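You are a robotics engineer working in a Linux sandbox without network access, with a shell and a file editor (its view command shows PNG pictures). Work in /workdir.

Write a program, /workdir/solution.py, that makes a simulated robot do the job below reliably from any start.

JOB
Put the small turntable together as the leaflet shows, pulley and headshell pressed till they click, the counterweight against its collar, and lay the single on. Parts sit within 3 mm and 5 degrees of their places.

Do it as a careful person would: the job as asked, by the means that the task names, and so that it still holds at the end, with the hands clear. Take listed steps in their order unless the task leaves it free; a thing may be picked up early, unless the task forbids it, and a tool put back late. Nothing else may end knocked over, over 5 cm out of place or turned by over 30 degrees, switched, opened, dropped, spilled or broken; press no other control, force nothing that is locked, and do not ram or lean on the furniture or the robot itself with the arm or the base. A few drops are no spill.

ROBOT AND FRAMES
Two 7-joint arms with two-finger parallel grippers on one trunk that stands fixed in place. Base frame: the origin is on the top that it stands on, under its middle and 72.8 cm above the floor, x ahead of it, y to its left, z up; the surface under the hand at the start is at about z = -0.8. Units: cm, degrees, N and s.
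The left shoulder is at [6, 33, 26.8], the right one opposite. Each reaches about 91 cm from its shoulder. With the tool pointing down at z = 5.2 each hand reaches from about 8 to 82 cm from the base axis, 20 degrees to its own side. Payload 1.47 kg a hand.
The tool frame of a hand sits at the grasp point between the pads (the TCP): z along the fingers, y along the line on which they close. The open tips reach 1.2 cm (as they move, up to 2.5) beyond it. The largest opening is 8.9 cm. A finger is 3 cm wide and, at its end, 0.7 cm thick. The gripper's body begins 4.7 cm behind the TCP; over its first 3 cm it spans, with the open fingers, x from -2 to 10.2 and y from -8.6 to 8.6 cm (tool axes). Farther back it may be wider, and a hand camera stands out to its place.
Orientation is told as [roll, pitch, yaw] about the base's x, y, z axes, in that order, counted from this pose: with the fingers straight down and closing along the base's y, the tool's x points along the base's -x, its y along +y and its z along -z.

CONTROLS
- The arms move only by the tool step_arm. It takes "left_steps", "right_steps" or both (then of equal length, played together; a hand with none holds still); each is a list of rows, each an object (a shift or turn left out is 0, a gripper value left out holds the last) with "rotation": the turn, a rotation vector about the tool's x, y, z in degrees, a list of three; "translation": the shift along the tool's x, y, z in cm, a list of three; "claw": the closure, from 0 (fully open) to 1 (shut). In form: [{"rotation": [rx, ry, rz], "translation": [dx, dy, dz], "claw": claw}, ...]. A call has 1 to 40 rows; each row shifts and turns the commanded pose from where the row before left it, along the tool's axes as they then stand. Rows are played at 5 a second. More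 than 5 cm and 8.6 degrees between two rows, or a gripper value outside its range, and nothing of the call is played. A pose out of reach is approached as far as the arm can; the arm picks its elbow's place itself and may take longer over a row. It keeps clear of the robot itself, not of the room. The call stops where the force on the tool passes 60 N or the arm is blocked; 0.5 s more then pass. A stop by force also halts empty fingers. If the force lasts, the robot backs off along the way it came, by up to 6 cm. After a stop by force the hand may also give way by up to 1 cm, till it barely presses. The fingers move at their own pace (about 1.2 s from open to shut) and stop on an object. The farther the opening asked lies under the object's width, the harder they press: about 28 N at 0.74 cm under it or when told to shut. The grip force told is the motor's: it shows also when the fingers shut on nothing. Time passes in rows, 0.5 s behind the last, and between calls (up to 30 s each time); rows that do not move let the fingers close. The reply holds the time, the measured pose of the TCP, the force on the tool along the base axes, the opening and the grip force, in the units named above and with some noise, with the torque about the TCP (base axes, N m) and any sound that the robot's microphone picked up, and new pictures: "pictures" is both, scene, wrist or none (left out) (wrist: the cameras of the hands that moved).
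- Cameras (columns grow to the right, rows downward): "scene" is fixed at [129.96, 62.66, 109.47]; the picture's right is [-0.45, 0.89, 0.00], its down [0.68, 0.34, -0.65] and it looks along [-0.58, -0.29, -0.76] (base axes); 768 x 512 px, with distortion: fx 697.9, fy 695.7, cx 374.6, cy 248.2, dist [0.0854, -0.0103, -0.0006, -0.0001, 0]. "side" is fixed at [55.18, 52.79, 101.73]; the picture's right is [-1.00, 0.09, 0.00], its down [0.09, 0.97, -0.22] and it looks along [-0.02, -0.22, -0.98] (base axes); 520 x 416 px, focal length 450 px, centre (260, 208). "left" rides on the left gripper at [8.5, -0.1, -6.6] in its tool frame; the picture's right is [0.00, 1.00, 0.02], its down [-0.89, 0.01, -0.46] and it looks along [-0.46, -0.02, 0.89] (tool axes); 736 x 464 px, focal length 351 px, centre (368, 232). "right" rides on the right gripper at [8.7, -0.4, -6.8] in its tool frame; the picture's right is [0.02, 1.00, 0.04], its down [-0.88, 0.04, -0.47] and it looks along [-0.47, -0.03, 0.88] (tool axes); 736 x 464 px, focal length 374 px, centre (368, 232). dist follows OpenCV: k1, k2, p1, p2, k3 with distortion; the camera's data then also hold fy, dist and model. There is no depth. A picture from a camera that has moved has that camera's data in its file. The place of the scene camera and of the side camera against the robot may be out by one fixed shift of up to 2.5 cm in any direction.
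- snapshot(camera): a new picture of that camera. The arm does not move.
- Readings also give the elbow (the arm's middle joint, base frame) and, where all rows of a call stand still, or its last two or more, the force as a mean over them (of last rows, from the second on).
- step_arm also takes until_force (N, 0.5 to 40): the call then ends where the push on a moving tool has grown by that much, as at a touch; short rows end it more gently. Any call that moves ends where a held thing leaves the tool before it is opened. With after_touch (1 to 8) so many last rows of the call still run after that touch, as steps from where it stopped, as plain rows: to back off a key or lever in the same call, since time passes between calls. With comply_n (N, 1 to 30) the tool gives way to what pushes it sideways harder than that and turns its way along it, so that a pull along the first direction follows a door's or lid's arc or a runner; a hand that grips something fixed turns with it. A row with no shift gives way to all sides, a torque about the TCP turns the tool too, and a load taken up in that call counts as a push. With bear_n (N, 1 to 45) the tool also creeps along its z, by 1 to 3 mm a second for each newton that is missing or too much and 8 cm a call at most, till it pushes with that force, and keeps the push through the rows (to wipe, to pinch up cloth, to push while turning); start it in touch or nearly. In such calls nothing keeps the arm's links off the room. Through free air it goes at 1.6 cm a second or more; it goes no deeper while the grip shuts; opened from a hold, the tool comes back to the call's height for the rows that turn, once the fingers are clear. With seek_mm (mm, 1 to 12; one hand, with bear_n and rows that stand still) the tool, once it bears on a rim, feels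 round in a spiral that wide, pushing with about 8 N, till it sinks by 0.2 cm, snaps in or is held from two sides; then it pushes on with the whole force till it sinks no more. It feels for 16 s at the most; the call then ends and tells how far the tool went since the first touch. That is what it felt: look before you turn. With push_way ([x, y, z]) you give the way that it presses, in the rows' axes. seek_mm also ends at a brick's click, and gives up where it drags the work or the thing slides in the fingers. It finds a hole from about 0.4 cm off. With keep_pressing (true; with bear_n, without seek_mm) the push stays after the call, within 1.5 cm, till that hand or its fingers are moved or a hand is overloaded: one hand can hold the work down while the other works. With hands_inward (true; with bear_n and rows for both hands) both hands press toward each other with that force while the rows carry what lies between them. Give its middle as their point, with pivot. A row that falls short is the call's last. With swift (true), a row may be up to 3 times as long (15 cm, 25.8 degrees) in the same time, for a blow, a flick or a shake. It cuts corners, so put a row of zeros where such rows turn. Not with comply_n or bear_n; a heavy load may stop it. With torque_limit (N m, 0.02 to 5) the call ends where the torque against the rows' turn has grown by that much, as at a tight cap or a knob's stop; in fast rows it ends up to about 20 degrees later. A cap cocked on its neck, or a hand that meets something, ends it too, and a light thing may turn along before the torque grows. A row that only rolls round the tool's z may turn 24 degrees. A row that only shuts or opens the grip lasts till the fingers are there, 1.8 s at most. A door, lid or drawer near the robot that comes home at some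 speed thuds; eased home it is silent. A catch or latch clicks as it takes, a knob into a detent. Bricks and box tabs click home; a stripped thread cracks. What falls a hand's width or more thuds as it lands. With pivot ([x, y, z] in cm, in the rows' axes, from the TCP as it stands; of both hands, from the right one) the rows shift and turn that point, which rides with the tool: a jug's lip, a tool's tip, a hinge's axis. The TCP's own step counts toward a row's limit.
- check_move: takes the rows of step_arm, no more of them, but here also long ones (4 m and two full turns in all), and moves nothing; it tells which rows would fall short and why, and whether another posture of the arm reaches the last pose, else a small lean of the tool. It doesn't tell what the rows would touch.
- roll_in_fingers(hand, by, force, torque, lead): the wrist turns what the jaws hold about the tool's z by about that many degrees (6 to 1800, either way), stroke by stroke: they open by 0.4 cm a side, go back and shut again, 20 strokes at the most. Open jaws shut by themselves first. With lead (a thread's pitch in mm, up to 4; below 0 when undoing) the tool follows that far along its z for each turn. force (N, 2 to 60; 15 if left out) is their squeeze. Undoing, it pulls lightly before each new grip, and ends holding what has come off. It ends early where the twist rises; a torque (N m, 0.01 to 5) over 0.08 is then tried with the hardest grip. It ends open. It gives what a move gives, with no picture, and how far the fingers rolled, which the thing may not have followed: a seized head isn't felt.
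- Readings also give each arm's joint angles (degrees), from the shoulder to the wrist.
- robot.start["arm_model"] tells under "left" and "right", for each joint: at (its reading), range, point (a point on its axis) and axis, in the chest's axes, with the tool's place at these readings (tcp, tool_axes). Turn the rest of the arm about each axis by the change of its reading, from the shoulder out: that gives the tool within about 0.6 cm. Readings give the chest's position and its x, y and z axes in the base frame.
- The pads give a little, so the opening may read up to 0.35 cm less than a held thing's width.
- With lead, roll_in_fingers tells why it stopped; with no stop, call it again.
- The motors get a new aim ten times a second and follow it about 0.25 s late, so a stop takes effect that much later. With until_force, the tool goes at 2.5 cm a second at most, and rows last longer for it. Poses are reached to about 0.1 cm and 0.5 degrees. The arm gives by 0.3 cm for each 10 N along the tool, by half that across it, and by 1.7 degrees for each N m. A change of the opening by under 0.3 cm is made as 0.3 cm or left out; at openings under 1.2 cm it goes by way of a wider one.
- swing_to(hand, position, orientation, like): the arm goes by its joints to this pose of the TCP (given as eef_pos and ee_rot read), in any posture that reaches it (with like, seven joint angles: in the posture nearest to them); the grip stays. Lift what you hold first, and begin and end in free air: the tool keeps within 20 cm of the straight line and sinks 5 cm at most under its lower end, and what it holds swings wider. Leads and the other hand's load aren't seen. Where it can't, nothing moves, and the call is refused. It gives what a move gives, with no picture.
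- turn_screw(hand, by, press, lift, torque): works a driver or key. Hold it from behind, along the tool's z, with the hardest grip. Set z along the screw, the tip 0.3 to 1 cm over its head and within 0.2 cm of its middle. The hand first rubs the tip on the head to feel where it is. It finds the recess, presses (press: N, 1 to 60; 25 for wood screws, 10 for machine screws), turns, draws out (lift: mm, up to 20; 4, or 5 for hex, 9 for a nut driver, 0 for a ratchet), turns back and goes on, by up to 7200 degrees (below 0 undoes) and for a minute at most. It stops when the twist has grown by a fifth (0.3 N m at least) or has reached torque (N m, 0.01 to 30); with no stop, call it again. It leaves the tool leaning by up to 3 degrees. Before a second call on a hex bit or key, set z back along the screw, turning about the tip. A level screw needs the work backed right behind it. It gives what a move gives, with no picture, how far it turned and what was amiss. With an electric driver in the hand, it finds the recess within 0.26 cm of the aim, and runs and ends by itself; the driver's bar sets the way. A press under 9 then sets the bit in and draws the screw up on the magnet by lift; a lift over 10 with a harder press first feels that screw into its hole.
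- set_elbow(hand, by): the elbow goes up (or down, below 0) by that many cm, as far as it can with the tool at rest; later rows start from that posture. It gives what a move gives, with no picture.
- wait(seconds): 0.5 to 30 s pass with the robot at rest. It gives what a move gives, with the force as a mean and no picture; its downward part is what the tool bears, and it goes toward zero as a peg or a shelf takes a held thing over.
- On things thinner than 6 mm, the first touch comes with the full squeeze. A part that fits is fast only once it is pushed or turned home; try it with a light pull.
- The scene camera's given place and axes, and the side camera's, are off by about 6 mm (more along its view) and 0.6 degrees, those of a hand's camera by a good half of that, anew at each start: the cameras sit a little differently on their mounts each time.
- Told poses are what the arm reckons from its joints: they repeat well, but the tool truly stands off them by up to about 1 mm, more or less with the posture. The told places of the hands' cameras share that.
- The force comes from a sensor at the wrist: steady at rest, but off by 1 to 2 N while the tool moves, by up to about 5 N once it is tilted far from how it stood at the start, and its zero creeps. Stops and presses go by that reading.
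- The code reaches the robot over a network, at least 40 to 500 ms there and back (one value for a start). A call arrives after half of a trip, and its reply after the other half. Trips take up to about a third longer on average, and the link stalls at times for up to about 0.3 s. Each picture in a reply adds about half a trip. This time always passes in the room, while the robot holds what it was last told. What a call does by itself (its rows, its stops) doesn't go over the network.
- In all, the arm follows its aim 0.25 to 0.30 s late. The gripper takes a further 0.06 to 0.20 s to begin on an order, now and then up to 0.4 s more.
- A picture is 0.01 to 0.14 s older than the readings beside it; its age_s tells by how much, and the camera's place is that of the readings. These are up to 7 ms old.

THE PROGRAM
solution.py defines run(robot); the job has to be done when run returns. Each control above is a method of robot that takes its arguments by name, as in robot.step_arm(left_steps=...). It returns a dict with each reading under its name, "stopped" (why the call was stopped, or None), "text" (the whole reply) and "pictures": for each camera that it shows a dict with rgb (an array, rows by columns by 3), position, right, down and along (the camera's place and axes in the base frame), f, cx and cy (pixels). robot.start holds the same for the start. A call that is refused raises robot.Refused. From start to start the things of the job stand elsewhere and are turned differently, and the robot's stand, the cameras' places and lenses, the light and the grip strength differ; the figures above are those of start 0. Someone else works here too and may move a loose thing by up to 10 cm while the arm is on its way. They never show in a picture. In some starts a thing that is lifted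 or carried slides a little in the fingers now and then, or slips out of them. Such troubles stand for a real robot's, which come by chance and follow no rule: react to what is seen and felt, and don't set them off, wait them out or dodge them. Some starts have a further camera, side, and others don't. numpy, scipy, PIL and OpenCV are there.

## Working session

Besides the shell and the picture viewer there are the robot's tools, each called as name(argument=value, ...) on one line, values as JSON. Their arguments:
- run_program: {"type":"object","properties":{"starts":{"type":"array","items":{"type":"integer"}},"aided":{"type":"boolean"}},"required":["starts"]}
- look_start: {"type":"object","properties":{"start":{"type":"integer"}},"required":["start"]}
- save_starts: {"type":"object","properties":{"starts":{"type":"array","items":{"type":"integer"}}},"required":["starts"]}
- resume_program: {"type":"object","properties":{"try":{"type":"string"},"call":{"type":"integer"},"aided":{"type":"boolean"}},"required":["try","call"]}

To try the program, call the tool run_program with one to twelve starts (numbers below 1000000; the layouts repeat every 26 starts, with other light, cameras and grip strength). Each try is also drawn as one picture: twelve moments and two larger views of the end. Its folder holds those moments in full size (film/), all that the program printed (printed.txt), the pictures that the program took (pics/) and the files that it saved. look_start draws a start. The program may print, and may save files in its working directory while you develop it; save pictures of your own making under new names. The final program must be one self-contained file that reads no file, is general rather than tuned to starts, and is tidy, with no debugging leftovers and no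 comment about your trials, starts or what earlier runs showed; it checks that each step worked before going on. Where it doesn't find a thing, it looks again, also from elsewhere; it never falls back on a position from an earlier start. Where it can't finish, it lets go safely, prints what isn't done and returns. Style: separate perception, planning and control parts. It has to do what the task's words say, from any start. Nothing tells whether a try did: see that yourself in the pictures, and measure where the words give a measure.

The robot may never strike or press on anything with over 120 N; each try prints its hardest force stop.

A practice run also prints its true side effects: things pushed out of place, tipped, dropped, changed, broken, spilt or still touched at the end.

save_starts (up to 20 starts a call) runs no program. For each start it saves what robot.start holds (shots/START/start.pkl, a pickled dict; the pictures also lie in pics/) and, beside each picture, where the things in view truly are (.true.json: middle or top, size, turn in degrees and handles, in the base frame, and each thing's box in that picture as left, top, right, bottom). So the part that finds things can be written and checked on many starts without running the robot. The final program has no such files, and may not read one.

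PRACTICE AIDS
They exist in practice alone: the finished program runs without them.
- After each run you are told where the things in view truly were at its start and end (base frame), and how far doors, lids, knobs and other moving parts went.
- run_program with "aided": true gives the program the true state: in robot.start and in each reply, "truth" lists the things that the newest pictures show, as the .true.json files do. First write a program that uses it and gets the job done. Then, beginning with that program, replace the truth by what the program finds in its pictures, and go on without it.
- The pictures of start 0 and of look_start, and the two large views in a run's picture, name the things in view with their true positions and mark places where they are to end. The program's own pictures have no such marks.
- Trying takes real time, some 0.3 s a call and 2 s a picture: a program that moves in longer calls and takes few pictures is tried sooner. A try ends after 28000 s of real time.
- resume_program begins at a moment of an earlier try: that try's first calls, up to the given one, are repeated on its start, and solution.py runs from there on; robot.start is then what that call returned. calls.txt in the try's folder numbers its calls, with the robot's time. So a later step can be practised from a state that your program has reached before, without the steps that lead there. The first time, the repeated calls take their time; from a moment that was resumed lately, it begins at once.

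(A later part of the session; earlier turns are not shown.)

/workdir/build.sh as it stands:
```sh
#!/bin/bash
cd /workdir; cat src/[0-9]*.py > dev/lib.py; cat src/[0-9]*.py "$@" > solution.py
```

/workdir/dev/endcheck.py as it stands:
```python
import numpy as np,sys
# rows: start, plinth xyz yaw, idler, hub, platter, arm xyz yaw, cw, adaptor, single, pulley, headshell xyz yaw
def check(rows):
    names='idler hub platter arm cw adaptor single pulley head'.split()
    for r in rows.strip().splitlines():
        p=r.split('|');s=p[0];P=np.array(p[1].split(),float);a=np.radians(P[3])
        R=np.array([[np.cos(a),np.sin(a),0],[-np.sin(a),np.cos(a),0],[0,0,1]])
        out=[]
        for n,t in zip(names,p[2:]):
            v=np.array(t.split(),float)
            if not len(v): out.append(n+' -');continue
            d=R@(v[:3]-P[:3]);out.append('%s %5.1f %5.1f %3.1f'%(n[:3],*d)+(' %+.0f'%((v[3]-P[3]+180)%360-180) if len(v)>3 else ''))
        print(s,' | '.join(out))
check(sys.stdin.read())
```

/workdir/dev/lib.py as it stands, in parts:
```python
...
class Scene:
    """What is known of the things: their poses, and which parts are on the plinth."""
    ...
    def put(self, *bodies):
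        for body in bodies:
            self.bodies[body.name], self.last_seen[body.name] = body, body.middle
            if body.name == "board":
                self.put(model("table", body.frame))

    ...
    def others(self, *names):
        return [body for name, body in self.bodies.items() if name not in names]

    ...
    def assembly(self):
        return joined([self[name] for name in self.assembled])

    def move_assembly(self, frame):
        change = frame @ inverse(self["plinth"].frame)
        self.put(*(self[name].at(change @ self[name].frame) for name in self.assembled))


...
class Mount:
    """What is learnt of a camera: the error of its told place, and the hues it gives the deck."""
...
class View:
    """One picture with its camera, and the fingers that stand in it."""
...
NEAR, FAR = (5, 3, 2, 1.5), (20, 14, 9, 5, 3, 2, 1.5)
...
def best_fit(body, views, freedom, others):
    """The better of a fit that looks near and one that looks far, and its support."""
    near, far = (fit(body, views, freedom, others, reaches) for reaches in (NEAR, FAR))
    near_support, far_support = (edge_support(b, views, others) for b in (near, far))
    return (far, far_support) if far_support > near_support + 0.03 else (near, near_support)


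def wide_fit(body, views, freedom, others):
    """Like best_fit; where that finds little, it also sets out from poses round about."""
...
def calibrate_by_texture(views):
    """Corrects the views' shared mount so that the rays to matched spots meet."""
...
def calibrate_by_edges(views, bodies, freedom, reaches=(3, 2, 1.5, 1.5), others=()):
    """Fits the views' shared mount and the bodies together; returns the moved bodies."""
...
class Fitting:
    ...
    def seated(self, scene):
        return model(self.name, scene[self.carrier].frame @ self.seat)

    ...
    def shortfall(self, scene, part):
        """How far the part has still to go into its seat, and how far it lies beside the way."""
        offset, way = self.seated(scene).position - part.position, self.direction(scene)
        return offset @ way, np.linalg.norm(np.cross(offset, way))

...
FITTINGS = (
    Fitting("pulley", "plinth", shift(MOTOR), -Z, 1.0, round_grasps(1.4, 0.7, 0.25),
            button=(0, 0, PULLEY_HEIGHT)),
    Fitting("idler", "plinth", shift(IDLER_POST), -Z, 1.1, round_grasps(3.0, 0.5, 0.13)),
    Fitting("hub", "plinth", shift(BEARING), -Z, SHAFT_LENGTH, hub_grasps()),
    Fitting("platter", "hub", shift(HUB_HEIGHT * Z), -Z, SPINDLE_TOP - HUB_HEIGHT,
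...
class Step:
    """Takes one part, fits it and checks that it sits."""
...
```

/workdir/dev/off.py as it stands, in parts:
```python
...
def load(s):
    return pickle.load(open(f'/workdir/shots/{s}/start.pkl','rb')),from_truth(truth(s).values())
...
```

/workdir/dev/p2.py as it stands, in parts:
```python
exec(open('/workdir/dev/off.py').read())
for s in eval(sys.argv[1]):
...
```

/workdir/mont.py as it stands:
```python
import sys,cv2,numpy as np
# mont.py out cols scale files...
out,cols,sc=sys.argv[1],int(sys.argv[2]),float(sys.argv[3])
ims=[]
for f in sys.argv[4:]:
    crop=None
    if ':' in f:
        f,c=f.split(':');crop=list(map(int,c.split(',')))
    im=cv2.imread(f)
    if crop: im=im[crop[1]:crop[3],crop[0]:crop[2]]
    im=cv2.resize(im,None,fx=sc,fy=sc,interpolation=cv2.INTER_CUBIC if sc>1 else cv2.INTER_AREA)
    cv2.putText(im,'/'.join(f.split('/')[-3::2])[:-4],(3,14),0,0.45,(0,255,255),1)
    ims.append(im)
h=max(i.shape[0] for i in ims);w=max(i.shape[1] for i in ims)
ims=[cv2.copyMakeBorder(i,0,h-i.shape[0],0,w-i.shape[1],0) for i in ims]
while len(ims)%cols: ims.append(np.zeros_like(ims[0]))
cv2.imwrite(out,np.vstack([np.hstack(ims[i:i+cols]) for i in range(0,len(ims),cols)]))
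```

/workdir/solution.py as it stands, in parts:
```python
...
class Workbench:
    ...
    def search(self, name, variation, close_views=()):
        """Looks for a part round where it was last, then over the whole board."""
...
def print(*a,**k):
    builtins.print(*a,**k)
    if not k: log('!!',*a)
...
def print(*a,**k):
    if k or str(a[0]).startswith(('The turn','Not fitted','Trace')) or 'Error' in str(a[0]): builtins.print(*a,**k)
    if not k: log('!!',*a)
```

run_program(starts=[332,312,317,326], aided=true)

```text
start 332: the program ran to its end; ended at 651 s after 337 calls; force stops 0; side effects: none; picture: runs/061_start332/film.png
truly, at the start (base frame, cm): turntable plinth middle [52.9, 21.3, 4.9], turned -175.0 degrees; idler wheel middle [58.5, 36.0, 0.5], turned 84.0 degrees; platter hub middle [45.8, 40.4, 1.7], turned 98.0 degrees; teal platter middle [29.7, 18.6, 2.7], turned -54.0 degrees; tone arm middle [17.4, 22.5, 4.0], turned -176.0 degrees; counterweight middle [41.9, 34.4, 1.1], turned -176.0 degrees; centre adaptor middle [75.1, 33.7, 0.7], turned 54.0 degrees; vinyl single middle [79.6, 22.0, 2.5], turned 13.0 degrees; motor pulley middle [47.8, 33.4, 0.7], turned -27.0 degrees; headshell middle [33.0, 35.0, 1.0], turned 35.0 degrees; leaflet middle [63.1, -4.2, 12.3], turned -176.0 degrees; red work board middle [53.6, 24.0, 2.3], turned -176.0 degrees
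truly, at the end (base frame, cm): turntable plinth middle [53.0, 21.3, 4.9], turned -175.0 degrees; idler wheel middle [59.7, 24.3, 6.4], turned 44.0 degrees; platter hub middle [56.5, 21.6, 6.8], turned -99.0 degrees; teal platter middle [56.5, 21.6, 7.8], turned -23.0 degrees; tone arm middle [43.7, 18.3, 8.2], turned -175.0 degrees; counterweight middle [44.3, 11.9, 9.1], turned -175.0 degrees; centre adaptor middle [56.5, 21.7, 9.0], turned -67.0 degrees; vinyl single middle [56.4, 21.7, 8.3], turned -42.0 degrees; motor pulley middle [61.4, 25.8, 6.3], turned 99.0 degrees; headshell middle [42.1, 27.5, 9.0], turned -175.0 degrees; red work board middle [53.6, 24.0, 2.3], turned -176.0 degrees; leaflet middle [63.1, -4.2, 12.3], turned -176.0 degrees
The turntable is put together.

start 312: the program ran to its end; ended at 575 s after 317 calls; force stops 0; side effects: none; picture: runs/061_start312/film.png
truly, at the start (base frame, cm): turntable plinth middle [60.4, 20.5, 5.0], turned 3.0 degrees; idler wheel middle [59.6, 36.1, 0.6], turned -173.0 degrees; platter hub middle [82.8, 33.8, 2.7], turned -99.0 degrees; teal platter middle [34.2, 18.0, 2.8], turned 49.0 degrees; tone arm middle [22.1, 22.6, 4.2], turned -179.0 degrees; counterweight middle [47.2, 33.2, 1.3], turned 180.0 degrees; centre adaptor middle [68.8, 37.9, 0.5], turned 60.0 degrees; vinyl single middle [84.2, 18.9, 2.7], turned 180.0 degrees; motor pulley middle [62.5, 34.9, 0.8], turned 59.0 degrees; headshell middle [37.0, 32.6, 1.2], turned 72.0 degrees; leaflet middle [60.3, -10.4, 12.5], turned 178.0 degrees; red work board middle [58.3, 22.2, 2.5], turned -179.0 degrees
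truly, at the end (base frame, cm): turntable plinth middle [60.4, 20.5, 5.0], turned 3.0 degrees; idler wheel middle [53.6, 17.7, 6.5], turned -24.0 degrees; platter hub middle [56.9, 20.3, 6.9], turned 150.0 degrees; teal platter middle [56.9, 20.3, 7.9], turned 88.0 degrees; tone arm middle [69.7, 23.2, 8.4], turned 3.0 degrees; counterweight middle [69.4, 29.6, 9.3], turned 3.0 degrees; centre adaptor middle [56.9, 20.3, 9.1], turned 109.0 degrees; vinyl single middle [56.9, 20.4, 8.5], turned 174.0 degrees; motor pulley middle [51.8, 16.3, 6.4], turned -66.0 degrees; headshell middle [70.9, 14.0, 9.2], turned 3.0 degrees; red work board middle [58.3, 22.2, 2.5], turned -179.0 degrees; leaflet middle [60.3, -10.4, 12.5], turned 178.0 degrees
The turntable is put together.

start 317: the program ran to its end; ended at 631 s after 345 calls; force stops 0; side effects: none; picture: runs/061_start317/film.png
truly, at the start (base frame, cm): turntable plinth middle [58.5, 12.6, 5.4], turned 172.0 degrees; idler wheel middle [60.6, 29.6, 1.0], turned 97.0 degrees; platter hub middle [83.4, 32.2, 3.1], turned 179.0 degrees; teal platter middle [35.5, 12.8, 3.2], turned 128.0 degrees; tone arm middle [23.3, 17.1, 4.6], turned -178.0 degrees; counterweight middle [48.2, 28.3, 1.7], turned -178.0 degrees; centre adaptor middle [69.2, 29.0, 1.2], turned 153.0 degrees; vinyl single middle [85.5, 14.7, 3.1], turned 2.0 degrees; motor pulley middle [57.4, 28.1, 1.2], turned -134.0 degrees; headshell middle [39.1, 30.3, 1.6], turned 84.0 degrees; leaflet middle [62.4, -15.7, 12.9], turned -172.0 degrees; red work board middle [59.5, 17.5, 2.9], turned -178.0 degrees
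truly, at the end (base frame, cm): turntable plinth middle [58.5, 12.6, 5.4], turned 172.0 degrees; idler wheel middle [65.7, 14.0, 6.9], turned -120.0 degrees; platter hub middle [62.0, 12.1, 7.3], turned 3.0 degrees; teal platter middle [62.0, 12.1, 8.3], turned 144.0 degrees; tone arm middle [48.8, 11.8, 8.8], turned 172.0 degrees; counterweight middle [47.9, 5.4, 9.7], turned 172.0 degrees; centre adaptor middle [62.0, 12.1, 9.5], turned 80.0 degrees; vinyl single middle [62.1, 12.2, 8.9], turned -44.0 degrees; motor pulley middle [67.8, 15.0, 6.8], turned 36.0 degrees; headshell middle [49.5, 21.1, 9.6], turned 172.0 degrees; red work board middle [59.5, 17.5, 2.9], turned -178.0 degrees; leaflet middle [62.4, -15.7, 12.9], turned -172.0 degrees
The turntable is put together.

start 326: the program ran to its end; ended at 673 s after 333 calls; force stops 0; side effects: none; picture: runs/061_start326/film.png
truly, at the start (base frame, cm): turntable plinth middle [55.7, 13.3, 5.1], turned 174.0 degrees; idler wheel middle [58.4, 32.2, 0.7], turned 49.0 degrees; platter hub middle [75.8, 31.4, 2.8], turned 102.0 degrees; teal platter middle [33.4, 17.5, 2.9], turned 118.0 degrees; tone arm middle [22.0, 23.5, 4.3], turned 174.0 degrees; counterweight middle [48.1, 31.1, 1.4], turned 174.0 degrees; centre adaptor middle [66.5, 29.3, 0.9], turned -128.0 degrees; vinyl single middle [83.2, 12.6, 2.8], turned -179.0 degrees; motor pulley middle [53.1, 29.4, 0.9], turned 69.0 degrees; headshell middle [39.3, 29.9, 1.3], turned 86.0 degrees; leaflet middle [49.6, -13.2, 12.6], turned -178.0 degrees; red work board middle [57.9, 18.9, 2.6], turned 174.0 degrees
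truly, at the end (base frame, cm): turntable plinth middle [55.7, 13.4, 5.1], turned 174.0 degrees; idler wheel middle [62.8, 15.1, 6.6], turned -169.0 degrees; platter hub middle [59.2, 13.0, 7.0], turned 10.0 degrees; teal platter middle [59.2, 13.0, 8.0], turned 118.0 degrees; tone arm middle [46.0, 12.1, 8.5], turned 175.0 degrees; counterweight middle [45.4, 5.7, 9.4], turned 175.0 degrees; centre adaptor middle [59.2, 13.0, 9.2], turned 97.0 degrees; vinyl single middle [59.2, 13.1, 8.6], turned 138.0 degrees; motor pulley middle [64.8, 16.2, 6.5], turned -144.0 degrees; headshell middle [46.1, 21.4, 9.3], turned 175.0 degrees; leaflet middle [49.6, -13.2, 12.6], turned -178.0 degrees; red work board middle [57.9, 18.9, 2.6], turned 174.0 degrees
The turntable is put together.
```

```bash
cd /workdir && ./build.sh && cp solution.py dev/solution_062.py && rm -rf dev/src_062 && cp -r src dev/src_062; for d in runs/061*/; do grep -h "^plan_picking" $d/log.txt | sed 's/plan_picking: grasp /g/; s/ cost.*//; s/ side /@/' | paste -sd' '; done
python3 - <<'EOF'
import ast,re,collections
s=open('/workdir/solution.py').read();t=ast.parse(s)
words=collections.Counter(re.findall(r'[A-Za-z_]\w*',s))
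names=set()
for n in ast.walk(t):
    if isinstance(n,(ast.FunctionDef,ast.ClassDef)): names.add(n.name)
    if isinstance(n,ast.Name) and isinstance(n.ctx,ast.Store): names.add(n.id)
    if isinstance(n,ast.Attribute) and isinstance(n.ctx,ast.Store): names.add(n.attr)
    if isinstance(n,ast.alias): names.add(n.asname or n.name)
print('once only:',[n for n in names if words[n]<2])
print([l for l in s.splitlines() if re.search(r'truth|open\(|imwrite|pickle|start \d|debug|TODO|print\(',l)])
EOF
```

```text
g0@-22 g0@158 g0@4 g0@-116 g2@-5 g5@160 g0@20 g5@145 g1@91 g9@-89 g0@90 g3@90 g0@162 g5@-18 g1@60 g6@-61 g1@23 g1@28
g0@31 g0@-149 g0@-1 g0@-121 g2@-4 g6@-139 g0@4 g5@154 g0@92 g5@-88 g0@92 g3@92 g9@-6 g5@-6 g0@-10 g0@110 g0@31 g0@47 g0@32
g0@-3 g0@-123 g0@2 g0@-118 g0@-50 g0@100 g0@2 g5@172 g1@84 g2@84 g1@85 g0@84 g3@84 g9@-4 g5@-4 g0@-2 g0@118 g0@38 g0@28
g0@88 g0@-92 g0@-61 g0@74 g5@90 g1@-90 g5@-89 g0@5 g5@155 g1@94 g9@-86 g3@94 g0@94 g1@125 g5@-55 g0@-49 g0@116 g0@35 g0@40
once only: ['run', '__getitem__', '__contains__']
['                print(f"{task}: {setback}")', '                print(f"{step.name}: it has come out of its seat")', '    print(f"Not fitted: {\', \'.join(missing)}." if missing else "The turntable is put together.")']
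```

run_program(starts=[416,441,436,403,419,422,424,427,433,439])

```text
start 416: the program ran to its end; ended at 740 s after 402 calls; force stops 0; side effects: none; picture: runs/062_start416/film.png
truly, at the start (base frame, cm): turntable plinth middle [60.4, 20.5, 5.0], turned 3.0 degrees; idler wheel middle [59.6, 36.1, 0.6], turned -173.0 degrees; platter hub middle [82.8, 33.8, 2.7], turned -99.0 degrees; teal platter middle [34.2, 18.0, 2.8], turned 49.0 degrees; tone arm middle [22.1, 22.6, 4.2], turned -179.0 degrees; counterweight middle [47.2, 33.2, 1.3], turned 180.0 degrees; centre adaptor middle [68.8, 37.9, 0.5], turned 60.0 degrees; vinyl single middle [84.2, 18.9, 2.7], turned 180.0 degrees; motor pulley middle [62.5, 34.9, 0.8], turned 59.0 degrees; headshell middle [37.0, 32.6, 1.2], turned 72.0 degrees; leaflet middle [60.3, -10.4, 12.5], turned 178.0 degrees
truly, at the end (base frame, cm): turntable plinth middle [60.4, 20.6, 5.0], turned 4.0 degrees; idler wheel middle [53.6, 17.7, 6.5], turned -137.0 degrees; platter hub middle [56.9, 20.3, 6.9], turned -53.0 degrees; teal platter middle [56.9, 20.3, 7.9], turned 34.0 degrees; tone arm middle [69.7, 23.5, 8.4], turned 4.0 degrees; counterweight middle [69.3, 29.9, 9.3], turned 4.0 degrees; centre adaptor middle [56.9, 20.3, 9.1], turned 112.0 degrees; vinyl single middle [56.9, 20.4, 8.5], turned -173.0 degrees; motor pulley middle [51.9, 16.3, 6.4], turned 122.0 degrees; headshell middle [71.1, 14.2, 9.2], turned 4.0 degrees; red work board middle [58.3, 22.3, 2.5], turned -179.0 degrees; leaflet middle [60.3, -10.4, 12.5], turned 178.0 degrees
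counterweight: it slipped out of the fingers
counterweight: it is not where it was
The turntable is put together.

start 441: the program ran to its end; ended at 811 s after 438 calls; force stops 0; side effects: none; picture: runs/062_start441/film.png
truly, at the start (base frame, cm): turntable plinth middle [52.4, 18.1, 5.2], turned -87.0 degrees; idler wheel middle [64.6, 42.4, 0.6], turned -37.0 degrees; platter hub middle [80.2, 36.5, 3.2], turned -83.0 degrees; teal platter middle [28.3, 20.3, 3.3], turned 67.0 degrees; tone arm middle [16.0, 24.3, 4.7], turned -176.0 degrees; counterweight middle [40.6, 36.2, 1.8], turned -176.0 degrees; centre adaptor middle [68.9, 39.3, 1.3], turned 80.0 degrees; vinyl single middle [78.2, 23.7, 3.1], turned -16.0 degrees; motor pulley middle [53.1, 36.3, 1.3], turned 65.0 degrees; headshell middle [31.0, 34.0, 1.6], turned -128.0 degrees; leaflet middle [50.1, -9.5, 12.9], turned -178.0 degrees; red work board middle [52.2, 25.7, 2.9], turned -176.0 degrees
truly, at the end (base frame, cm): turntable plinth middle [52.7, 18.0, 5.2], turned -86.0 degrees; idler wheel middle [49.7, 24.7, 6.9], turned -24.0 degrees; platter hub middle [52.4, 21.4, 7.2], turned 172.0 degrees; teal platter middle [52.4, 21.4, 8.2], turned 108.0 degrees; tone arm middle [55.6, 8.6, 8.4], turned -86.0 degrees; counterweight middle [62.2, 9.1, 9.3], turned -86.0 degrees; centre adaptor middle [52.4, 21.4, 9.4], turned 95.0 degrees; vinyl single middle [52.4, 21.4, 8.8], turned -82.0 degrees; headshell middle [46.4, 7.2, 9.1], turned -86.0 degrees; red work board middle [52.2, 25.7, 2.9], turned -176.0 degrees; leaflet middle [50.1, -9.5, 12.9], turned -178.0 degrees
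headshell: it is not to be seen in its seat
The turntable is put together.

start 436: the program ran to its end; ended at 544 s after 320 calls; force stops 0; side effects: none; picture: runs/062_start436/film.png
truly, at the start (base frame, cm): turntable plinth middle [52.9, 21.3, 4.9], turned -175.0 degrees; idler wheel middle [58.5, 36.0, 0.5], turned 84.0 degrees; platter hub middle [45.8, 40.4, 1.7], turned 98.0 degrees; teal platter middle [29.7, 18.6, 2.7], turned -54.0 degrees; tone arm middle [17.4, 22.5, 4.0], turned -176.0 degrees; counterweight middle [41.9, 34.4, 1.1], turned -176.0 degrees; centre adaptor middle [75.1, 33.7, 0.7], turned 54.0 degrees; vinyl single middle [79.6, 22.0, 2.5], turned 13.0 degrees; motor pulley middle [47.8, 33.4, 0.7], turned -27.0 degrees; headshell middle [33.0, 35.0, 1.0], turned 35.0 degrees; leaflet middle [63.1, -4.2, 12.3], turned -176.0 degrees; red work board middle [53.6, 24.0, 2.3], turned -176.0 degrees
truly, at the end (base frame, cm): turntable plinth middle [53.0, 21.3, 4.9], turned -175.0 degrees; idler wheel middle [59.6, 24.3, 6.4], turned -178.0 degrees; platter hub middle [56.4, 21.6, 6.8], turned 16.0 degrees; teal platter middle [56.5, 21.6, 7.8], turned -51.0 degrees; tone arm middle [43.7, 18.4, 8.2], turned -175.0 degrees; counterweight middle [44.2, 12.0, 9.1], turned -175.0 degrees; centre adaptor middle [56.5, 21.7, 9.0], turned 87.0 degrees; vinyl single middle [56.5, 21.7, 8.3], turned -45.0 degrees; motor pulley middle [61.4, 25.8, 6.3], turned 87.0 degrees; headshell middle [42.1, 27.6, 9.0], turned -175.0 degrees; red work board middle [53.6, 24.0, 2.3], turned -176.0 degrees; leaflet middle [63.1, -4.2, 12.3], turned -176.0 degrees
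The turntable is put together.

start 403: the program ran to its end; ended at 739 s after 386 calls; force stops 0; side effects: none; picture: runs/062_start403/film.png
truly, at the start (base frame, cm): turntable plinth middle [57.1, 8.5, 5.3], turned -172.0 degrees; idler wheel middle [74.7, 17.1, 0.9], turned 76.0 degrees; platter hub middle [82.5, 22.4, 3.0], turned -32.0 degrees; teal platter middle [32.2, 12.1, 3.1], turned 144.0 degrees; tone arm middle [20.7, 18.0, 4.5], turned 175.0 degrees; counterweight middle [46.8, 25.8, 1.6], turned 175.0 degrees; centre adaptor middle [68.1, 23.3, 1.1], turned -118.0 degrees; vinyl single middle [82.1, 7.6, 3.0], turned -161.0 degrees; motor pulley middle [48.5, 22.6, 1.1], turned -101.0 degrees; headshell middle [37.6, 28.3, 1.5], turned -1.0 degrees; leaflet middle [45.7, -17.6, 12.8], turned 164.0 degrees; red work board middle [56.6, 13.7, 2.8], turned 175.0 degrees
truly, at the end (base frame, cm): turntable plinth middle [57.2, 8.5, 5.3], turned -172.0 degrees; idler wheel middle [63.7, 11.8, 6.8], turned 143.0 degrees; platter hub middle [60.7, 9.0, 7.2], turned 19.0 degrees; teal platter middle [60.7, 9.0, 8.2], turned 149.0 degrees; tone arm middle [48.1, 5.0, 8.7], turned -172.0 degrees; counterweight middle [48.9, -1.3, 9.6], turned -172.0 degrees; centre adaptor middle [60.7, 9.0, 9.4], turned 151.0 degrees; vinyl single middle [60.7, 9.1, 8.8], turned 152.0 degrees; motor pulley middle [65.4, 13.3, 6.7], turned 0.0 degrees; headshell middle [46.1, 14.1, 9.5], turned -172.0 degrees; red work board middle [56.7, 13.7, 2.8], turned 175.0 degrees; leaflet middle [45.7, -17.6, 12.8], turned 164.0 degrees
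platter: it did not go on
The turntable is put together.

start 419: the program ran to its end; ended at 562 s after 336 calls; force stops 0; side effects: none; picture: runs/062_start419/film.png
truly, at the start (base frame, cm): turntable plinth middle [57.2, 10.0, 5.2], turned 170.0 degrees; idler wheel middle [49.7, 33.8, -0.1], turned 36.0 degrees; platter hub middle [79.2, 25.9, 2.9], turned 179.0 degrees; teal platter middle [34.3, 11.8, 3.0], turned 12.0 degrees; tone arm middle [22.4, 16.8, 4.3], turned 179.0 degrees; counterweight middle [47.8, 26.5, 1.4], turned 179.0 degrees; centre adaptor middle [69.7, 25.0, 1.0], turned -62.0 degrees; vinyl single middle [84.3, 10.8, 2.8], turned -4.0 degrees; motor pulley middle [53.3, 26.0, 1.0], turned -41.0 degrees; headshell middle [39.0, 25.3, 1.3], turned -142.0 degrees; leaflet middle [57.3, -15.3, 12.6], turned 175.0 degrees; red work board middle [58.5, 15.1, 2.6], turned 179.0 degrees
truly, at the end (base frame, cm): turntable plinth middle [57.2, 10.0, 5.2], turned 170.0 degrees; idler wheel middle [64.4, 11.1, 6.7], turned -19.0 degrees; platter hub middle [60.7, 9.4, 7.1], turned -156.0 degrees; teal platter middle [60.7, 9.4, 8.1], turned -7.0 degrees; tone arm middle [47.5, 9.5, 8.5], turned 169.0 degrees; counterweight middle [46.3, 3.2, 9.4], turned 169.0 degrees; centre adaptor middle [60.7, 9.4, 9.3], turned -71.0 degrees; vinyl single middle [60.7, 9.5, 8.6], turned -60.0 degrees; motor pulley middle [66.5, 12.1, 6.6], turned -13.0 degrees; headshell middle [48.5, 18.8, 9.3], turned 169.0 degrees; red work board middle [58.6, 15.1, 2.6], turned 179.0 degrees; leaflet middle [57.3, -15.3, 12.6], turned 175.0 degrees
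idler: it is not where it was
The turntable is put together.

start 422: the simulator could not run this start; take another

start 424: the program ran to its end; ended at 554 s after 348 calls; force stops 0; side effects: none; picture: runs/062_start424/film.png
truly, at the start (base frame, cm): turntable plinth middle [57.3, 9.9, 5.4], turned -170.0 degrees; idler wheel middle [33.1, 24.1, 1.0], turned -85.0 degrees; platter hub middle [78.0, 25.5, 3.1], turned 168.0 degrees; teal platter middle [34.2, 11.4, 3.2], turned -95.0 degrees; tone arm middle [22.7, 17.3, 4.5], turned 175.0 degrees; counterweight middle [48.0, 27.3, 1.6], turned 103.0 degrees; centre adaptor middle [55.3, 25.5, 1.2], turned -75.0 degrees; vinyl single middle [84.0, 6.7, 3.0], turned 1.0 degrees; motor pulley middle [53.5, 31.4, 0.3], turned 143.0 degrees; headshell middle [39.0, 27.1, 1.5], turned 143.0 degrees; leaflet middle [56.1, -18.8, 12.8], turned 176.0 degrees; red work board middle [58.6, 12.9, 2.8], turned 175.0 degrees
truly, at the end (base frame, cm): turntable plinth middle [57.4, 9.9, 5.4], turned -170.0 degrees; idler wheel middle [63.8, 13.5, 6.9], turned -21.0 degrees; platter hub middle [60.8, 10.5, 7.3], turned -114.0 degrees; teal platter middle [60.8, 10.5, 8.3], turned -98.0 degrees; tone arm middle [48.4, 6.2, 8.7], turned -170.0 degrees; counterweight middle [49.5, -0.2, 9.6], turned -170.0 degrees; centre adaptor middle [60.8, 10.5, 9.5], turned -80.0 degrees; vinyl single middle [60.9, 10.6, 8.8], turned -41.0 degrees; motor pulley middle [65.4, 15.0, 6.8], turned -171.0 degrees; headshell middle [46.1, 15.2, 9.5], turned -170.0 degrees; red work board middle [58.7, 12.9, 2.8], turned 175.0 degrees; leaflet middle [56.1, -18.8, 12.8], turned 176.0 degrees
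The turntable is put together.

start 427: the program ran to its end; ended at 557 s after 336 calls; force stops 0; side effects: none; picture: runs/062_start427/film.png
truly, at the start (base frame, cm): turntable plinth middle [54.2, 10.8, 5.5], turned 177.0 degrees; idler wheel middle [54.6, 33.7, 0.2], turned 145.0 degrees; platter hub middle [85.7, 26.4, 3.2], turned -175.0 degrees; teal platter middle [30.8, 13.2, 3.3], turned -76.0 degrees; tone arm middle [19.2, 19.0, 4.6], turned 175.0 degrees; counterweight middle [45.2, 27.1, 1.7], turned 175.0 degrees; centre adaptor middle [63.0, 26.1, 1.3], turned -25.0 degrees; vinyl single middle [80.6, 9.2, 3.1], turned 157.0 degrees; motor pulley middle [59.2, 25.9, 1.3], turned 37.0 degrees; headshell middle [36.2, 30.1, 1.6], turned -82.0 degrees; leaflet middle [43.8, -14.6, 12.9], turned 169.0 degrees; red work board middle [55.2, 15.1, 2.9], turned 175.0 degrees
truly, at the end (base frame, cm): turntable plinth middle [54.1, 10.7, 5.5], turned 178.0 degrees; idler wheel middle [61.1, 12.8, 7.0], turned 121.0 degrees; platter hub middle [57.6, 10.6, 7.4], turned -135.0 degrees; teal platter middle [57.6, 10.6, 8.4], turned -82.0 degrees; tone arm middle [44.5, 8.9, 8.8], turned 178.0 degrees; counterweight middle [44.3, 2.5, 9.7], turned 178.0 degrees; centre adaptor middle [57.6, 10.6, 9.6], turned -35.0 degrees; vinyl single middle [57.6, 10.7, 8.9], turned 104.0 degrees; motor pulley middle [63.0, 14.1, 6.9], turned 58.0 degrees; headshell middle [44.1, 18.2, 9.6], turned 178.0 degrees; leaflet middle [43.8, -14.6, 12.9], turned 169.0 degrees; red work board middle [55.2, 15.0, 2.9], turned 175.0 degrees
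truly, parts that move: white player clock key slides from 0 (shut) to 3 (open) mm: -0 at the start, -0 to -0 on the way, -0 at the end; clock reset key slides from 0 (shut) to 3 (open) mm: -0 at the start, -0 to -0 on the way, -0 at the end; black player clock key slides from 0 (shut) to 3 (open) mm: -0 at the start, -0 to -0 on the way, -0 at the end
adaptor: it is not where it was
The turntable is put together.

start 433: the program ran to its end; ended at 570 s after 331 calls; force stops 0; side effects: none; picture: runs/062_start433/film.png
truly, at the start (base frame, cm): turntable plinth middle [55.4, 18.5, 4.8], turned -171.0 degrees; idler wheel middle [53.5, 34.2, 0.4], turned 136.0 degrees; platter hub middle [80.5, 34.5, 2.5], turned 8.0 degrees; teal platter middle [30.3, 15.3, 2.6], turned 86.0 degrees; tone arm middle [18.0, 19.4, 4.0], turned -176.0 degrees; counterweight middle [42.6, 31.1, 1.1], turned -176.0 degrees; centre adaptor middle [68.5, 33.3, 0.6], turned -84.0 degrees; vinyl single middle [80.2, 18.4, 2.5], turned 10.0 degrees; motor pulley middle [47.0, 30.0, 0.6], turned -177.0 degrees; headshell middle [33.3, 31.1, 1.0], turned -47.0 degrees; leaflet middle [47.8, -10.9, 12.3], turned -178.0 degrees; red work board middle [54.2, 20.6, 2.3], turned -176.0 degrees
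truly, at the end (base frame, cm): turntable plinth middle [55.4, 18.5, 4.8], turned -171.0 degrees; idler wheel middle [61.9, 22.0, 6.3], turned 166.0 degrees; platter hub middle [58.9, 19.1, 6.7], turned 42.0 degrees; teal platter middle [58.9, 19.1, 7.7], turned 86.0 degrees; tone arm middle [46.4, 14.8, 8.2], turned -171.0 degrees; counterweight middle [47.4, 8.4, 9.1], turned -171.0 degrees; centre adaptor middle [58.9, 19.1, 8.9], turned -144.0 degrees; vinyl single middle [58.9, 19.1, 8.3], turned -28.0 degrees; headshell middle [44.3, 23.9, 9.0], turned -171.0 degrees; leaflet middle [47.8, -10.9, 12.3], turned -178.0 degrees; red work board middle [54.2, 20.6, 2.3], turned -176.0 degrees
The turntable is put together.

start 439: the program ran to its end; ended at 696 s after 363 calls; force stops 0; side effects: none; picture: runs/062_start439/film.png
truly, at the start (base frame, cm): turntable plinth middle [55.0, 14.6, 5.2], turned 174.0 degrees; idler wheel middle [81.1, 30.6, 0.8], turned -59.0 degrees; platter hub middle [62.3, 32.1, 2.9], turned -155.0 degrees; teal platter middle [29.5, 15.8, 3.0], turned 137.0 degrees; tone arm middle [17.5, 20.8, 4.4], turned 179.0 degrees; counterweight middle [42.9, 30.7, 1.5], turned 179.0 degrees; centre adaptor middle [45.9, 37.6, 0.1], turned 137.0 degrees; vinyl single middle [79.4, 15.1, 2.9], turned 7.0 degrees; motor pulley middle [50.7, 37.2, 0.1], turned 16.0 degrees; headshell middle [33.1, 31.8, 1.4], turned -110.0 degrees; leaflet middle [56.7, -13.5, 12.7], turned 165.0 degrees; red work board middle [53.7, 19.3, 2.7], turned 179.0 degrees
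truly, at the end (base frame, cm): turntable plinth middle [55.0, 14.6, 5.2], turned 174.0 degrees; idler wheel middle [62.1, 16.3, 6.7], turned -38.0 degrees; platter hub middle [58.5, 14.3, 7.1], turned 162.0 degrees; teal platter middle [58.4, 14.2, 8.1], turned 125.0 degrees; tone arm middle [45.3, 13.3, 8.6], turned 175.0 degrees; counterweight middle [44.7, 6.8, 9.5], turned 175.0 degrees; centre adaptor middle [58.5, 14.3, 9.3], turned 41.0 degrees; vinyl single middle [58.5, 14.4, 8.7], turned -37.0 degrees; motor pulley middle [64.1, 17.4, 6.6], turned 39.0 degrees; headshell middle [45.4, 22.6, 9.4], turned 175.0 degrees; red work board middle [53.7, 19.3, 2.7], turned 179.0 degrees; leaflet middle [56.7, -13.5, 12.7], turned 165.0 degrees
hub: it slipped out of the fingers
The turntable is put together.
```

```bash
cd /workdir; python3 dev/endcheck.py <<'EOF'
416|60.4 20.6 5.0 4|53.6 17.7 6.5|56.9 20.3 6.9|56.9 20.3 7.9|69.7 23.5 8.4 4|69.3 29.9 9.3|56.9 20.3 9.1|56.9 20.4 8.5|51.9 16.3 6.4|71.1 14.2 9.2 4
441|52.7 18.0 5.2 -86|49.7 24.7 6.9|52.4 21.4 7.2|52.4 21.4 8.2|55.6 8.6 8.4 -86|62.2 9.1 9.3|52.4 21.4 9.4|52.4 21.4 8.8||46.4 7.2 9.1 -86
436|53.0 21.3 4.9 -175|59.6 24.3 6.4|56.4 21.6 6.8|56.5 21.6 7.8|43.7 18.4 8.2 -175|44.2 12.0 9.1|56.5 21.7 9.0|56.5 21.7 8.3|61.4 25.8 6.3|42.1 27.6 9.0 -175
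403|57.2 8.5 5.3 -172|63.7 11.8 6.8|60.7 9.0 7.2|60.7 9.0 8.2|48.1 5.0 8.7 -172|48.9 -1.3 9.6|60.7 9.0 9.4|60.7 9.1 8.8|65.4 13.3 6.7|46.1 14.1 9.5 -172
419|57.2 10.0 5.2 170|64.4 11.1 6.7|60.7 9.4 7.1|60.7 9.4 8.1|47.5 9.5 8.5 169|46.3 3.2 9.4|60.7 9.4 9.3|60.7 9.5 8.6|66.5 12.1 6.6|48.5 18.8 9.3 169
424|57.4 9.9 5.4 -170|63.8 13.5 6.9|60.8 10.5 7.3|60.8 10.5 8.3|48.4 6.2 8.7 -170|49.5 -0.2 9.6|60.8 10.5 9.5|60.9 10.6 8.8|65.4 15.0 6.8|46.1 15.2 9.5 -170
427|54.1 10.7 5.5 178|61.1 12.8 7.0|57.6 10.6 7.4|57.6 10.6 8.4|44.5 8.9 8.8 178|44.3 2.5 9.7|57.6 10.6 9.6|57.6 10.7 8.9|63.0 14.1 6.9|44.1 18.2 9.6 178
433|55.4 18.5 4.8 -171|61.9 22.0 6.3|58.9 19.1 6.7|58.9 19.1 7.7|46.4 14.8 8.2 -171|47.4 8.4 9.1|58.9 19.1 8.9|58.9 19.1 8.3||44.3 23.9 9.0 -171
439|55.0 14.6 5.2 174|62.1 16.3 6.7|58.5 14.3 7.1|58.4 14.2 8.1|45.3 13.3 8.6 175|44.7 6.8 9.5|58.5 14.3 9.3|58.5 14.4 8.7|64.1 17.4 6.6|45.4 22.6 9.4 175
EOF
ls runs/062_start441/pics/*.png | sed 's/.*\///; s/.png//' | tail -48 | tr '\n' ' '; echo; ls runs/062_start403/pics/*right.png | sed 's/.*\///; s/.png//' | tr '\n' ' '
```

```text
416 idl  -7.0  -2.4 1.5 | hub  -3.5  -0.1 1.9 | pla  -3.5  -0.1 2.9 | arm   9.5   2.2 3.4 +0 | cw   9.5   8.7 4.3 | ada  -3.5  -0.1 4.1 | sin  -3.5   0.0 3.5 | pul  -8.8  -3.7 1.4 | hea  10.2  -7.1 4.2 +0
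441 idl  -6.9  -2.5 1.7 | hub  -3.4  -0.1 2.0 | pla  -3.4  -0.1 3.0 | arm   9.6   2.2 3.2 +0 | cw   9.5   8.9 4.1 | ada  -3.4  -0.1 4.2 | sin  -3.4  -0.1 3.6 | pulley - | hea  10.3  -7.0 3.9 +0
436 idl  -6.8  -2.4 1.5 | hub  -3.4  -0.0 1.9 | pla  -3.5   0.0 2.9 | arm   9.5   2.1 3.3 +0 | cw   9.6   8.5 4.2 | ada  -3.5  -0.1 4.1 | sin  -3.5  -0.1 3.4 | pul  -8.8  -3.8 1.4 | hea  10.3  -7.2 4.1 +0
403 idl  -6.9  -2.4 1.5 | hub  -3.5  -0.0 1.9 | pla  -3.5  -0.0 2.9 | arm   9.5   2.2 3.4 +0 | cw   9.6   8.5 4.3 | ada  -3.5  -0.0 4.1 | sin  -3.5  -0.1 3.5 | pul  -8.8  -3.6 1.4 | hea  10.2  -7.1 4.2 +0
419 idl  -6.9  -2.3 1.5 | hub  -3.6  -0.0 1.9 | pla  -3.6  -0.0 2.9 | arm   9.5   2.2 3.3 -1 | cw   9.6   8.6 4.2 | ada  -3.6  -0.0 4.1 | sin  -3.5  -0.1 3.4 | pul  -8.8  -3.7 1.4 | hea  10.1  -7.2 4.1 -1
424 idl  -6.9  -2.4 1.5 | hub  -3.5  -0.0 1.9 | pla  -3.5  -0.0 2.9 | arm   9.5   2.1 3.3 +0 | cw   9.5   8.6 4.2 | ada  -3.5  -0.0 4.1 | sin  -3.6  -0.1 3.4 | pul  -8.8  -3.6 1.4 | hea  10.2  -7.2 4.1 +0
427 idl  -6.9  -2.3 1.5 | hub  -3.5  -0.0 1.9 | pla  -3.5  -0.0 2.9 | arm   9.5   2.1 3.3 +0 | cw   9.5   8.5 4.2 | ada  -3.5  -0.0 4.1 | sin  -3.5  -0.1 3.4 | pul  -8.8  -3.7 1.4 | hea  10.3  -7.1 4.1 +0
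433 idl  -7.0  -2.4 1.5 | hub  -3.6  -0.0 1.9 | pla  -3.6  -0.0 2.9 | arm   9.5   2.2 3.4 +0 | cw   9.5   8.7 4.3 | ada  -3.6  -0.0 4.1 | sin  -3.6  -0.0 3.5 | pulley - | hea  10.1  -7.1 4.2 +0
439 idl  -6.9  -2.4 1.5 | hub  -3.5  -0.1 1.9 | pla  -3.4   0.0 2.9 | arm   9.5   2.3 3.4 +1 | cw   9.4   8.8 4.3 | ada  -3.5  -0.1 4.1 | sin  -3.5  -0.2 3.5 | pul  -8.8  -3.7 1.4 | hea  10.4  -7.0 4.2 +1
157_right 159_right 168_right 172_right 178_left 181_left 192_left 194_left 202_left 207_left 211_left 220_left 222_left 234_left 237_left 240_left 249_left 251_left 279_left 282_right 285_left 290_left 292_left 295_left 298_left 313_left 316_left 321_left 327_left 330_left 343_left 345_left 380_left 431_left 434_left 442_left 444_left 454_left 457_left 460_left 467_right 469_right 471_right 478_right 481_right 485_left 487_left 489_left 
000_right 033_right 156_right 159_right 161_right 168_right 171_right 183_right 185_right 194_right 196_right 208_right 210_right 215_right 216_right 219_right 221_right 229_right 233_right 407_right 409_right 411_right 423_right 426_right 
```

```bash
cd /workdir; P=runs/062_start441/pics; python3 mont.py pics/m0.png 4 0.52 $P/234_left.png $P/251_left.png $P/279_left.png $P/285_left.png $P/298_left.png $P/330_left.png $P/345_left.png $P/380_left.png $P/467_right.png $P/485_left.png $P/487_left.png $P/489_left.png
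```

```text
(no output)
```

View /workdir/pics/m0.png

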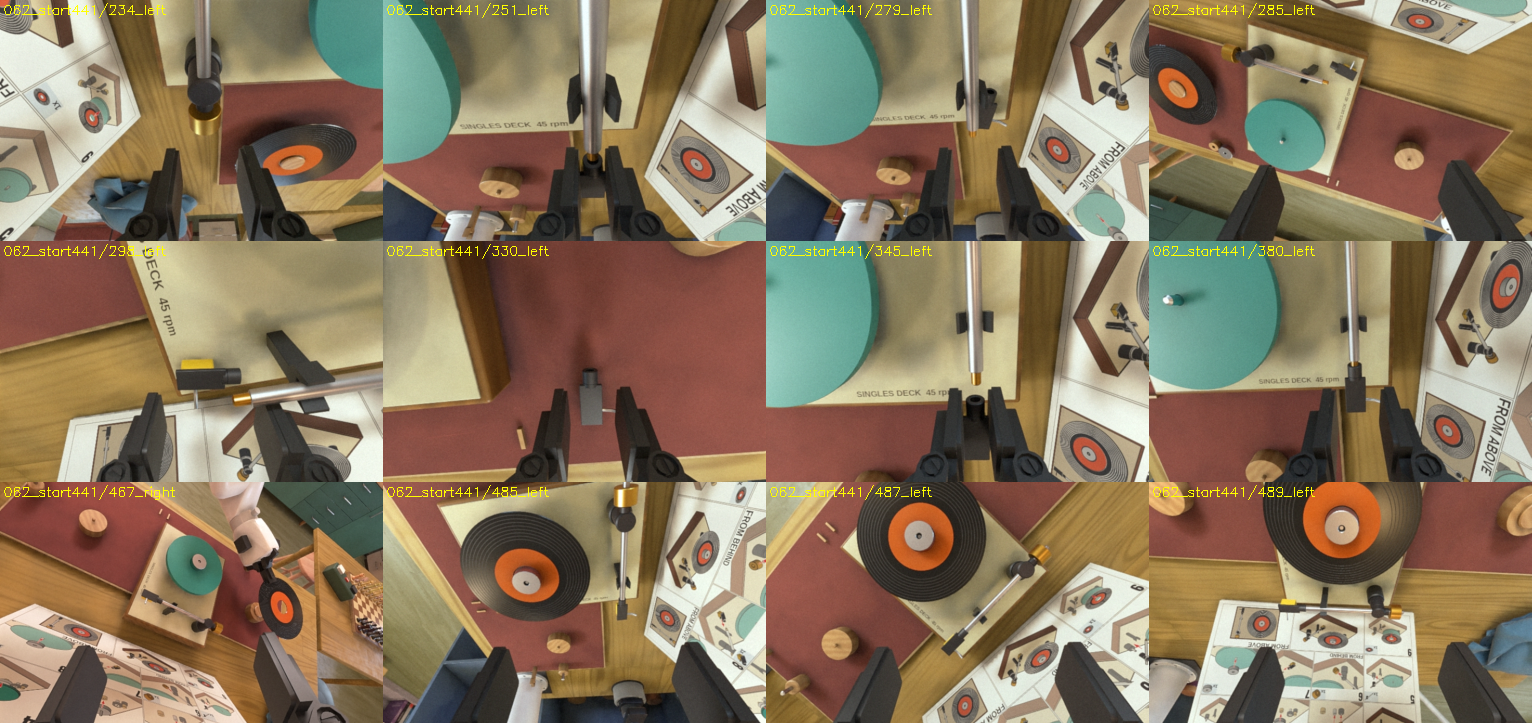

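```bash
cd /workdir && P=runs/062_start441/pics; python3 mont.py pics/m0.png 5 3 $P/234_left.png:345,170,445,270 $P/285_left.png:130,60,230,160 $P/485_left.png:415,0,515,100 $P/487_left.png:465,100,565,200 $P/489_left.png:410,200,510,300; cat > /tmp/t.py <<'EOF'
exec(open('/workdir/dev/off.py').read())
d,B=load(25);S=Scene();S.put(*B.values());m=Mount()
def V(n):
    f=f'/workdir/runs/062_start441/pics/{n:03d}_left'
    return View({**json.load(open(f+'.json')),'rgb':cv2.imread(f+'.png')[...,::-1]},m)
ns=sorted(int(p.split('/')[-1][:3]) for p in glob.glob('/workdir/runs/062_start441/pics/*left.png'))
sv=[V(n) for n in ns[2:10]];calibrate_by_texture(sv)
S.put(*calibrate_by_edges(sv,[S['board'],S['plinth']],np.array([1,1,1,2,2,1]),FAR[2:],S.others()))
for f in FITTINGS[:5]: S.put(f.seated(S));S.assembled.append(f.name)
f=FITTINGS[5]
for g in ((234,),(285,290,292),(485,487,489)):
    vs=[V(n) for n in g]
    a,s=best_fit(S.assembly(),vs,(1,1,.2,.2,.2,3),[]);S.move_assembly(a.frame)
    p,s2=wide_fit(f.seated(S),vs,Step.SETTLING,S.others());print(g,round(s,2),round(s2,2),np.round(f.shortfall(S,p),2))
EOF
python3 /tmp/t.py
```

```text
(234,) 0.71 0.72 [0.22 0.02]
(285, 290, 292) 0.72 0.64 [0.19 0.03]
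(485, 487, 489) 0.56 0.73 [0.17 0.14]
```

View /workdir/pics/m0.png

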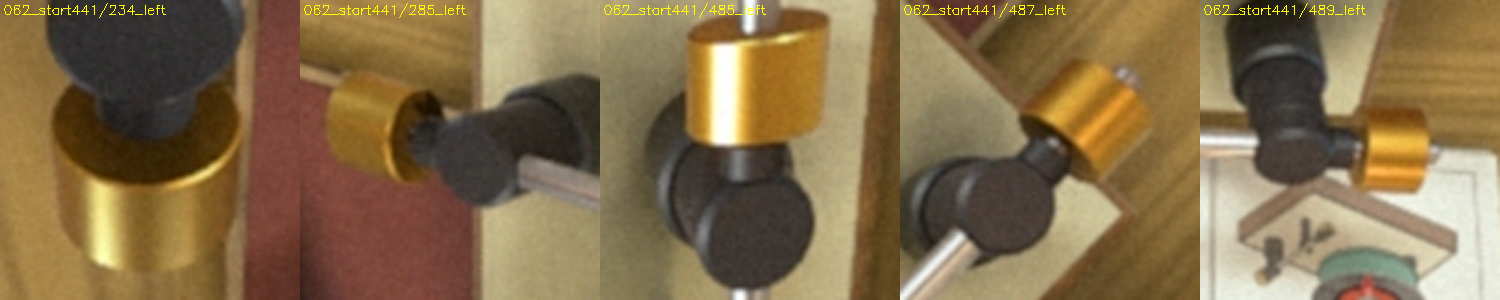

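```bash
cd /workdir && ./build.sh dev/dbg.py dev/hook.py
```

```text
(no output)
```

run_program(starts=[441,403], aided=true)

```text
start 441: the program ran to its end; ended at 715 s after 374 calls; force stops 0; side effects: none; picture: runs/063_start441/film.png
truly, at the start (base frame, cm): turntable plinth middle [52.4, 18.1, 5.2], turned -87.0 degrees; idler wheel middle [64.6, 42.4, 0.6], turned -37.0 degrees; platter hub middle [80.2, 36.5, 3.2], turned -83.0 degrees; teal platter middle [28.3, 20.3, 3.3], turned 67.0 degrees; tone arm middle [16.0, 24.3, 4.7], turned -176.0 degrees; counterweight middle [40.6, 36.2, 1.8], turned -176.0 degrees; centre adaptor middle [68.9, 39.3, 1.3], turned 80.0 degrees; vinyl single middle [78.2, 23.7, 3.1], turned -16.0 degrees; motor pulley middle [53.1, 36.3, 1.3], turned 65.0 degrees; headshell middle [31.0, 34.0, 1.6], turned -128.0 degrees; leaflet middle [50.1, -9.5, 12.9], turned -178.0 degrees; red work board middle [52.2, 25.7, 2.9], turned -176.0 degrees
truly, at the end (base frame, cm): turntable plinth middle [52.6, 18.0, 5.2], turned -86.0 degrees; idler wheel middle [49.7, 24.7, 6.9], turned -25.0 degrees; platter hub middle [52.4, 21.5, 7.2], turned 166.0 degrees; teal platter middle [52.4, 21.4, 8.2], turned 107.0 degrees; tone arm middle [55.5, 8.7, 8.4], turned -86.0 degrees; counterweight middle [61.9, 9.0, 9.3], turned -86.0 degrees; centre adaptor middle [52.4, 21.5, 9.4], turned 75.0 degrees; vinyl single middle [52.4, 21.5, 8.8], turned -84.0 degrees; headshell middle [46.2, 7.3, 9.2], turned -86.0 degrees; red work board middle [52.2, 25.7, 2.9], turned -176.0 degrees; leaflet middle [50.1, -9.5, 12.9], turned -178.0 degrees
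The turntable is put together.

start 403: the program ran to its end; ended at 683 s after 342 calls; force stops 0; side effects: none; picture: runs/063_start403/film.png
truly, at the start (base frame, cm): turntable plinth middle [57.1, 8.5, 5.3], turned -172.0 degrees; idler wheel middle [74.7, 17.1, 0.9], turned 76.0 degrees; platter hub middle [82.5, 22.4, 3.0], turned -32.0 degrees; teal platter middle [32.2, 12.1, 3.1], turned 144.0 degrees; tone arm middle [20.7, 18.0, 4.5], turned 175.0 degrees; counterweight middle [46.8, 25.8, 1.6], turned 175.0 degrees; centre adaptor middle [68.1, 23.3, 1.1], turned -118.0 degrees; vinyl single middle [82.1, 7.6, 3.0], turned -161.0 degrees; motor pulley middle [48.5, 22.6, 1.1], turned -101.0 degrees; headshell middle [37.6, 28.3, 1.5], turned -1.0 degrees; leaflet middle [45.7, -17.6, 12.8], turned 164.0 degrees; red work board middle [56.6, 13.7, 2.8], turned 175.0 degrees
truly, at the end (base frame, cm): turntable plinth middle [57.1, 8.5, 5.3], turned -173.0 degrees; idler wheel middle [63.6, 11.8, 6.8], turned 144.0 degrees; platter hub middle [60.6, 9.0, 7.2], turned 19.0 degrees; teal platter middle [60.6, 9.0, 8.2], turned 150.0 degrees; tone arm middle [47.9, 5.1, 8.7], turned -172.0 degrees; counterweight middle [48.8, -1.2, 9.6], turned -172.0 degrees; centre adaptor middle [60.6, 9.0, 9.4], turned 157.0 degrees; vinyl single middle [60.6, 9.1, 8.8], turned 153.0 degrees; motor pulley middle [65.3, 13.3, 6.7], turned 0.0 degrees; headshell middle [46.0, 14.2, 9.5], turned -172.0 degrees; red work board middle [56.6, 13.7, 2.8], turned 175.0 degrees; leaflet middle [45.7, -17.6, 12.8], turned 164.0 degrees
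The turntable is put together.
```

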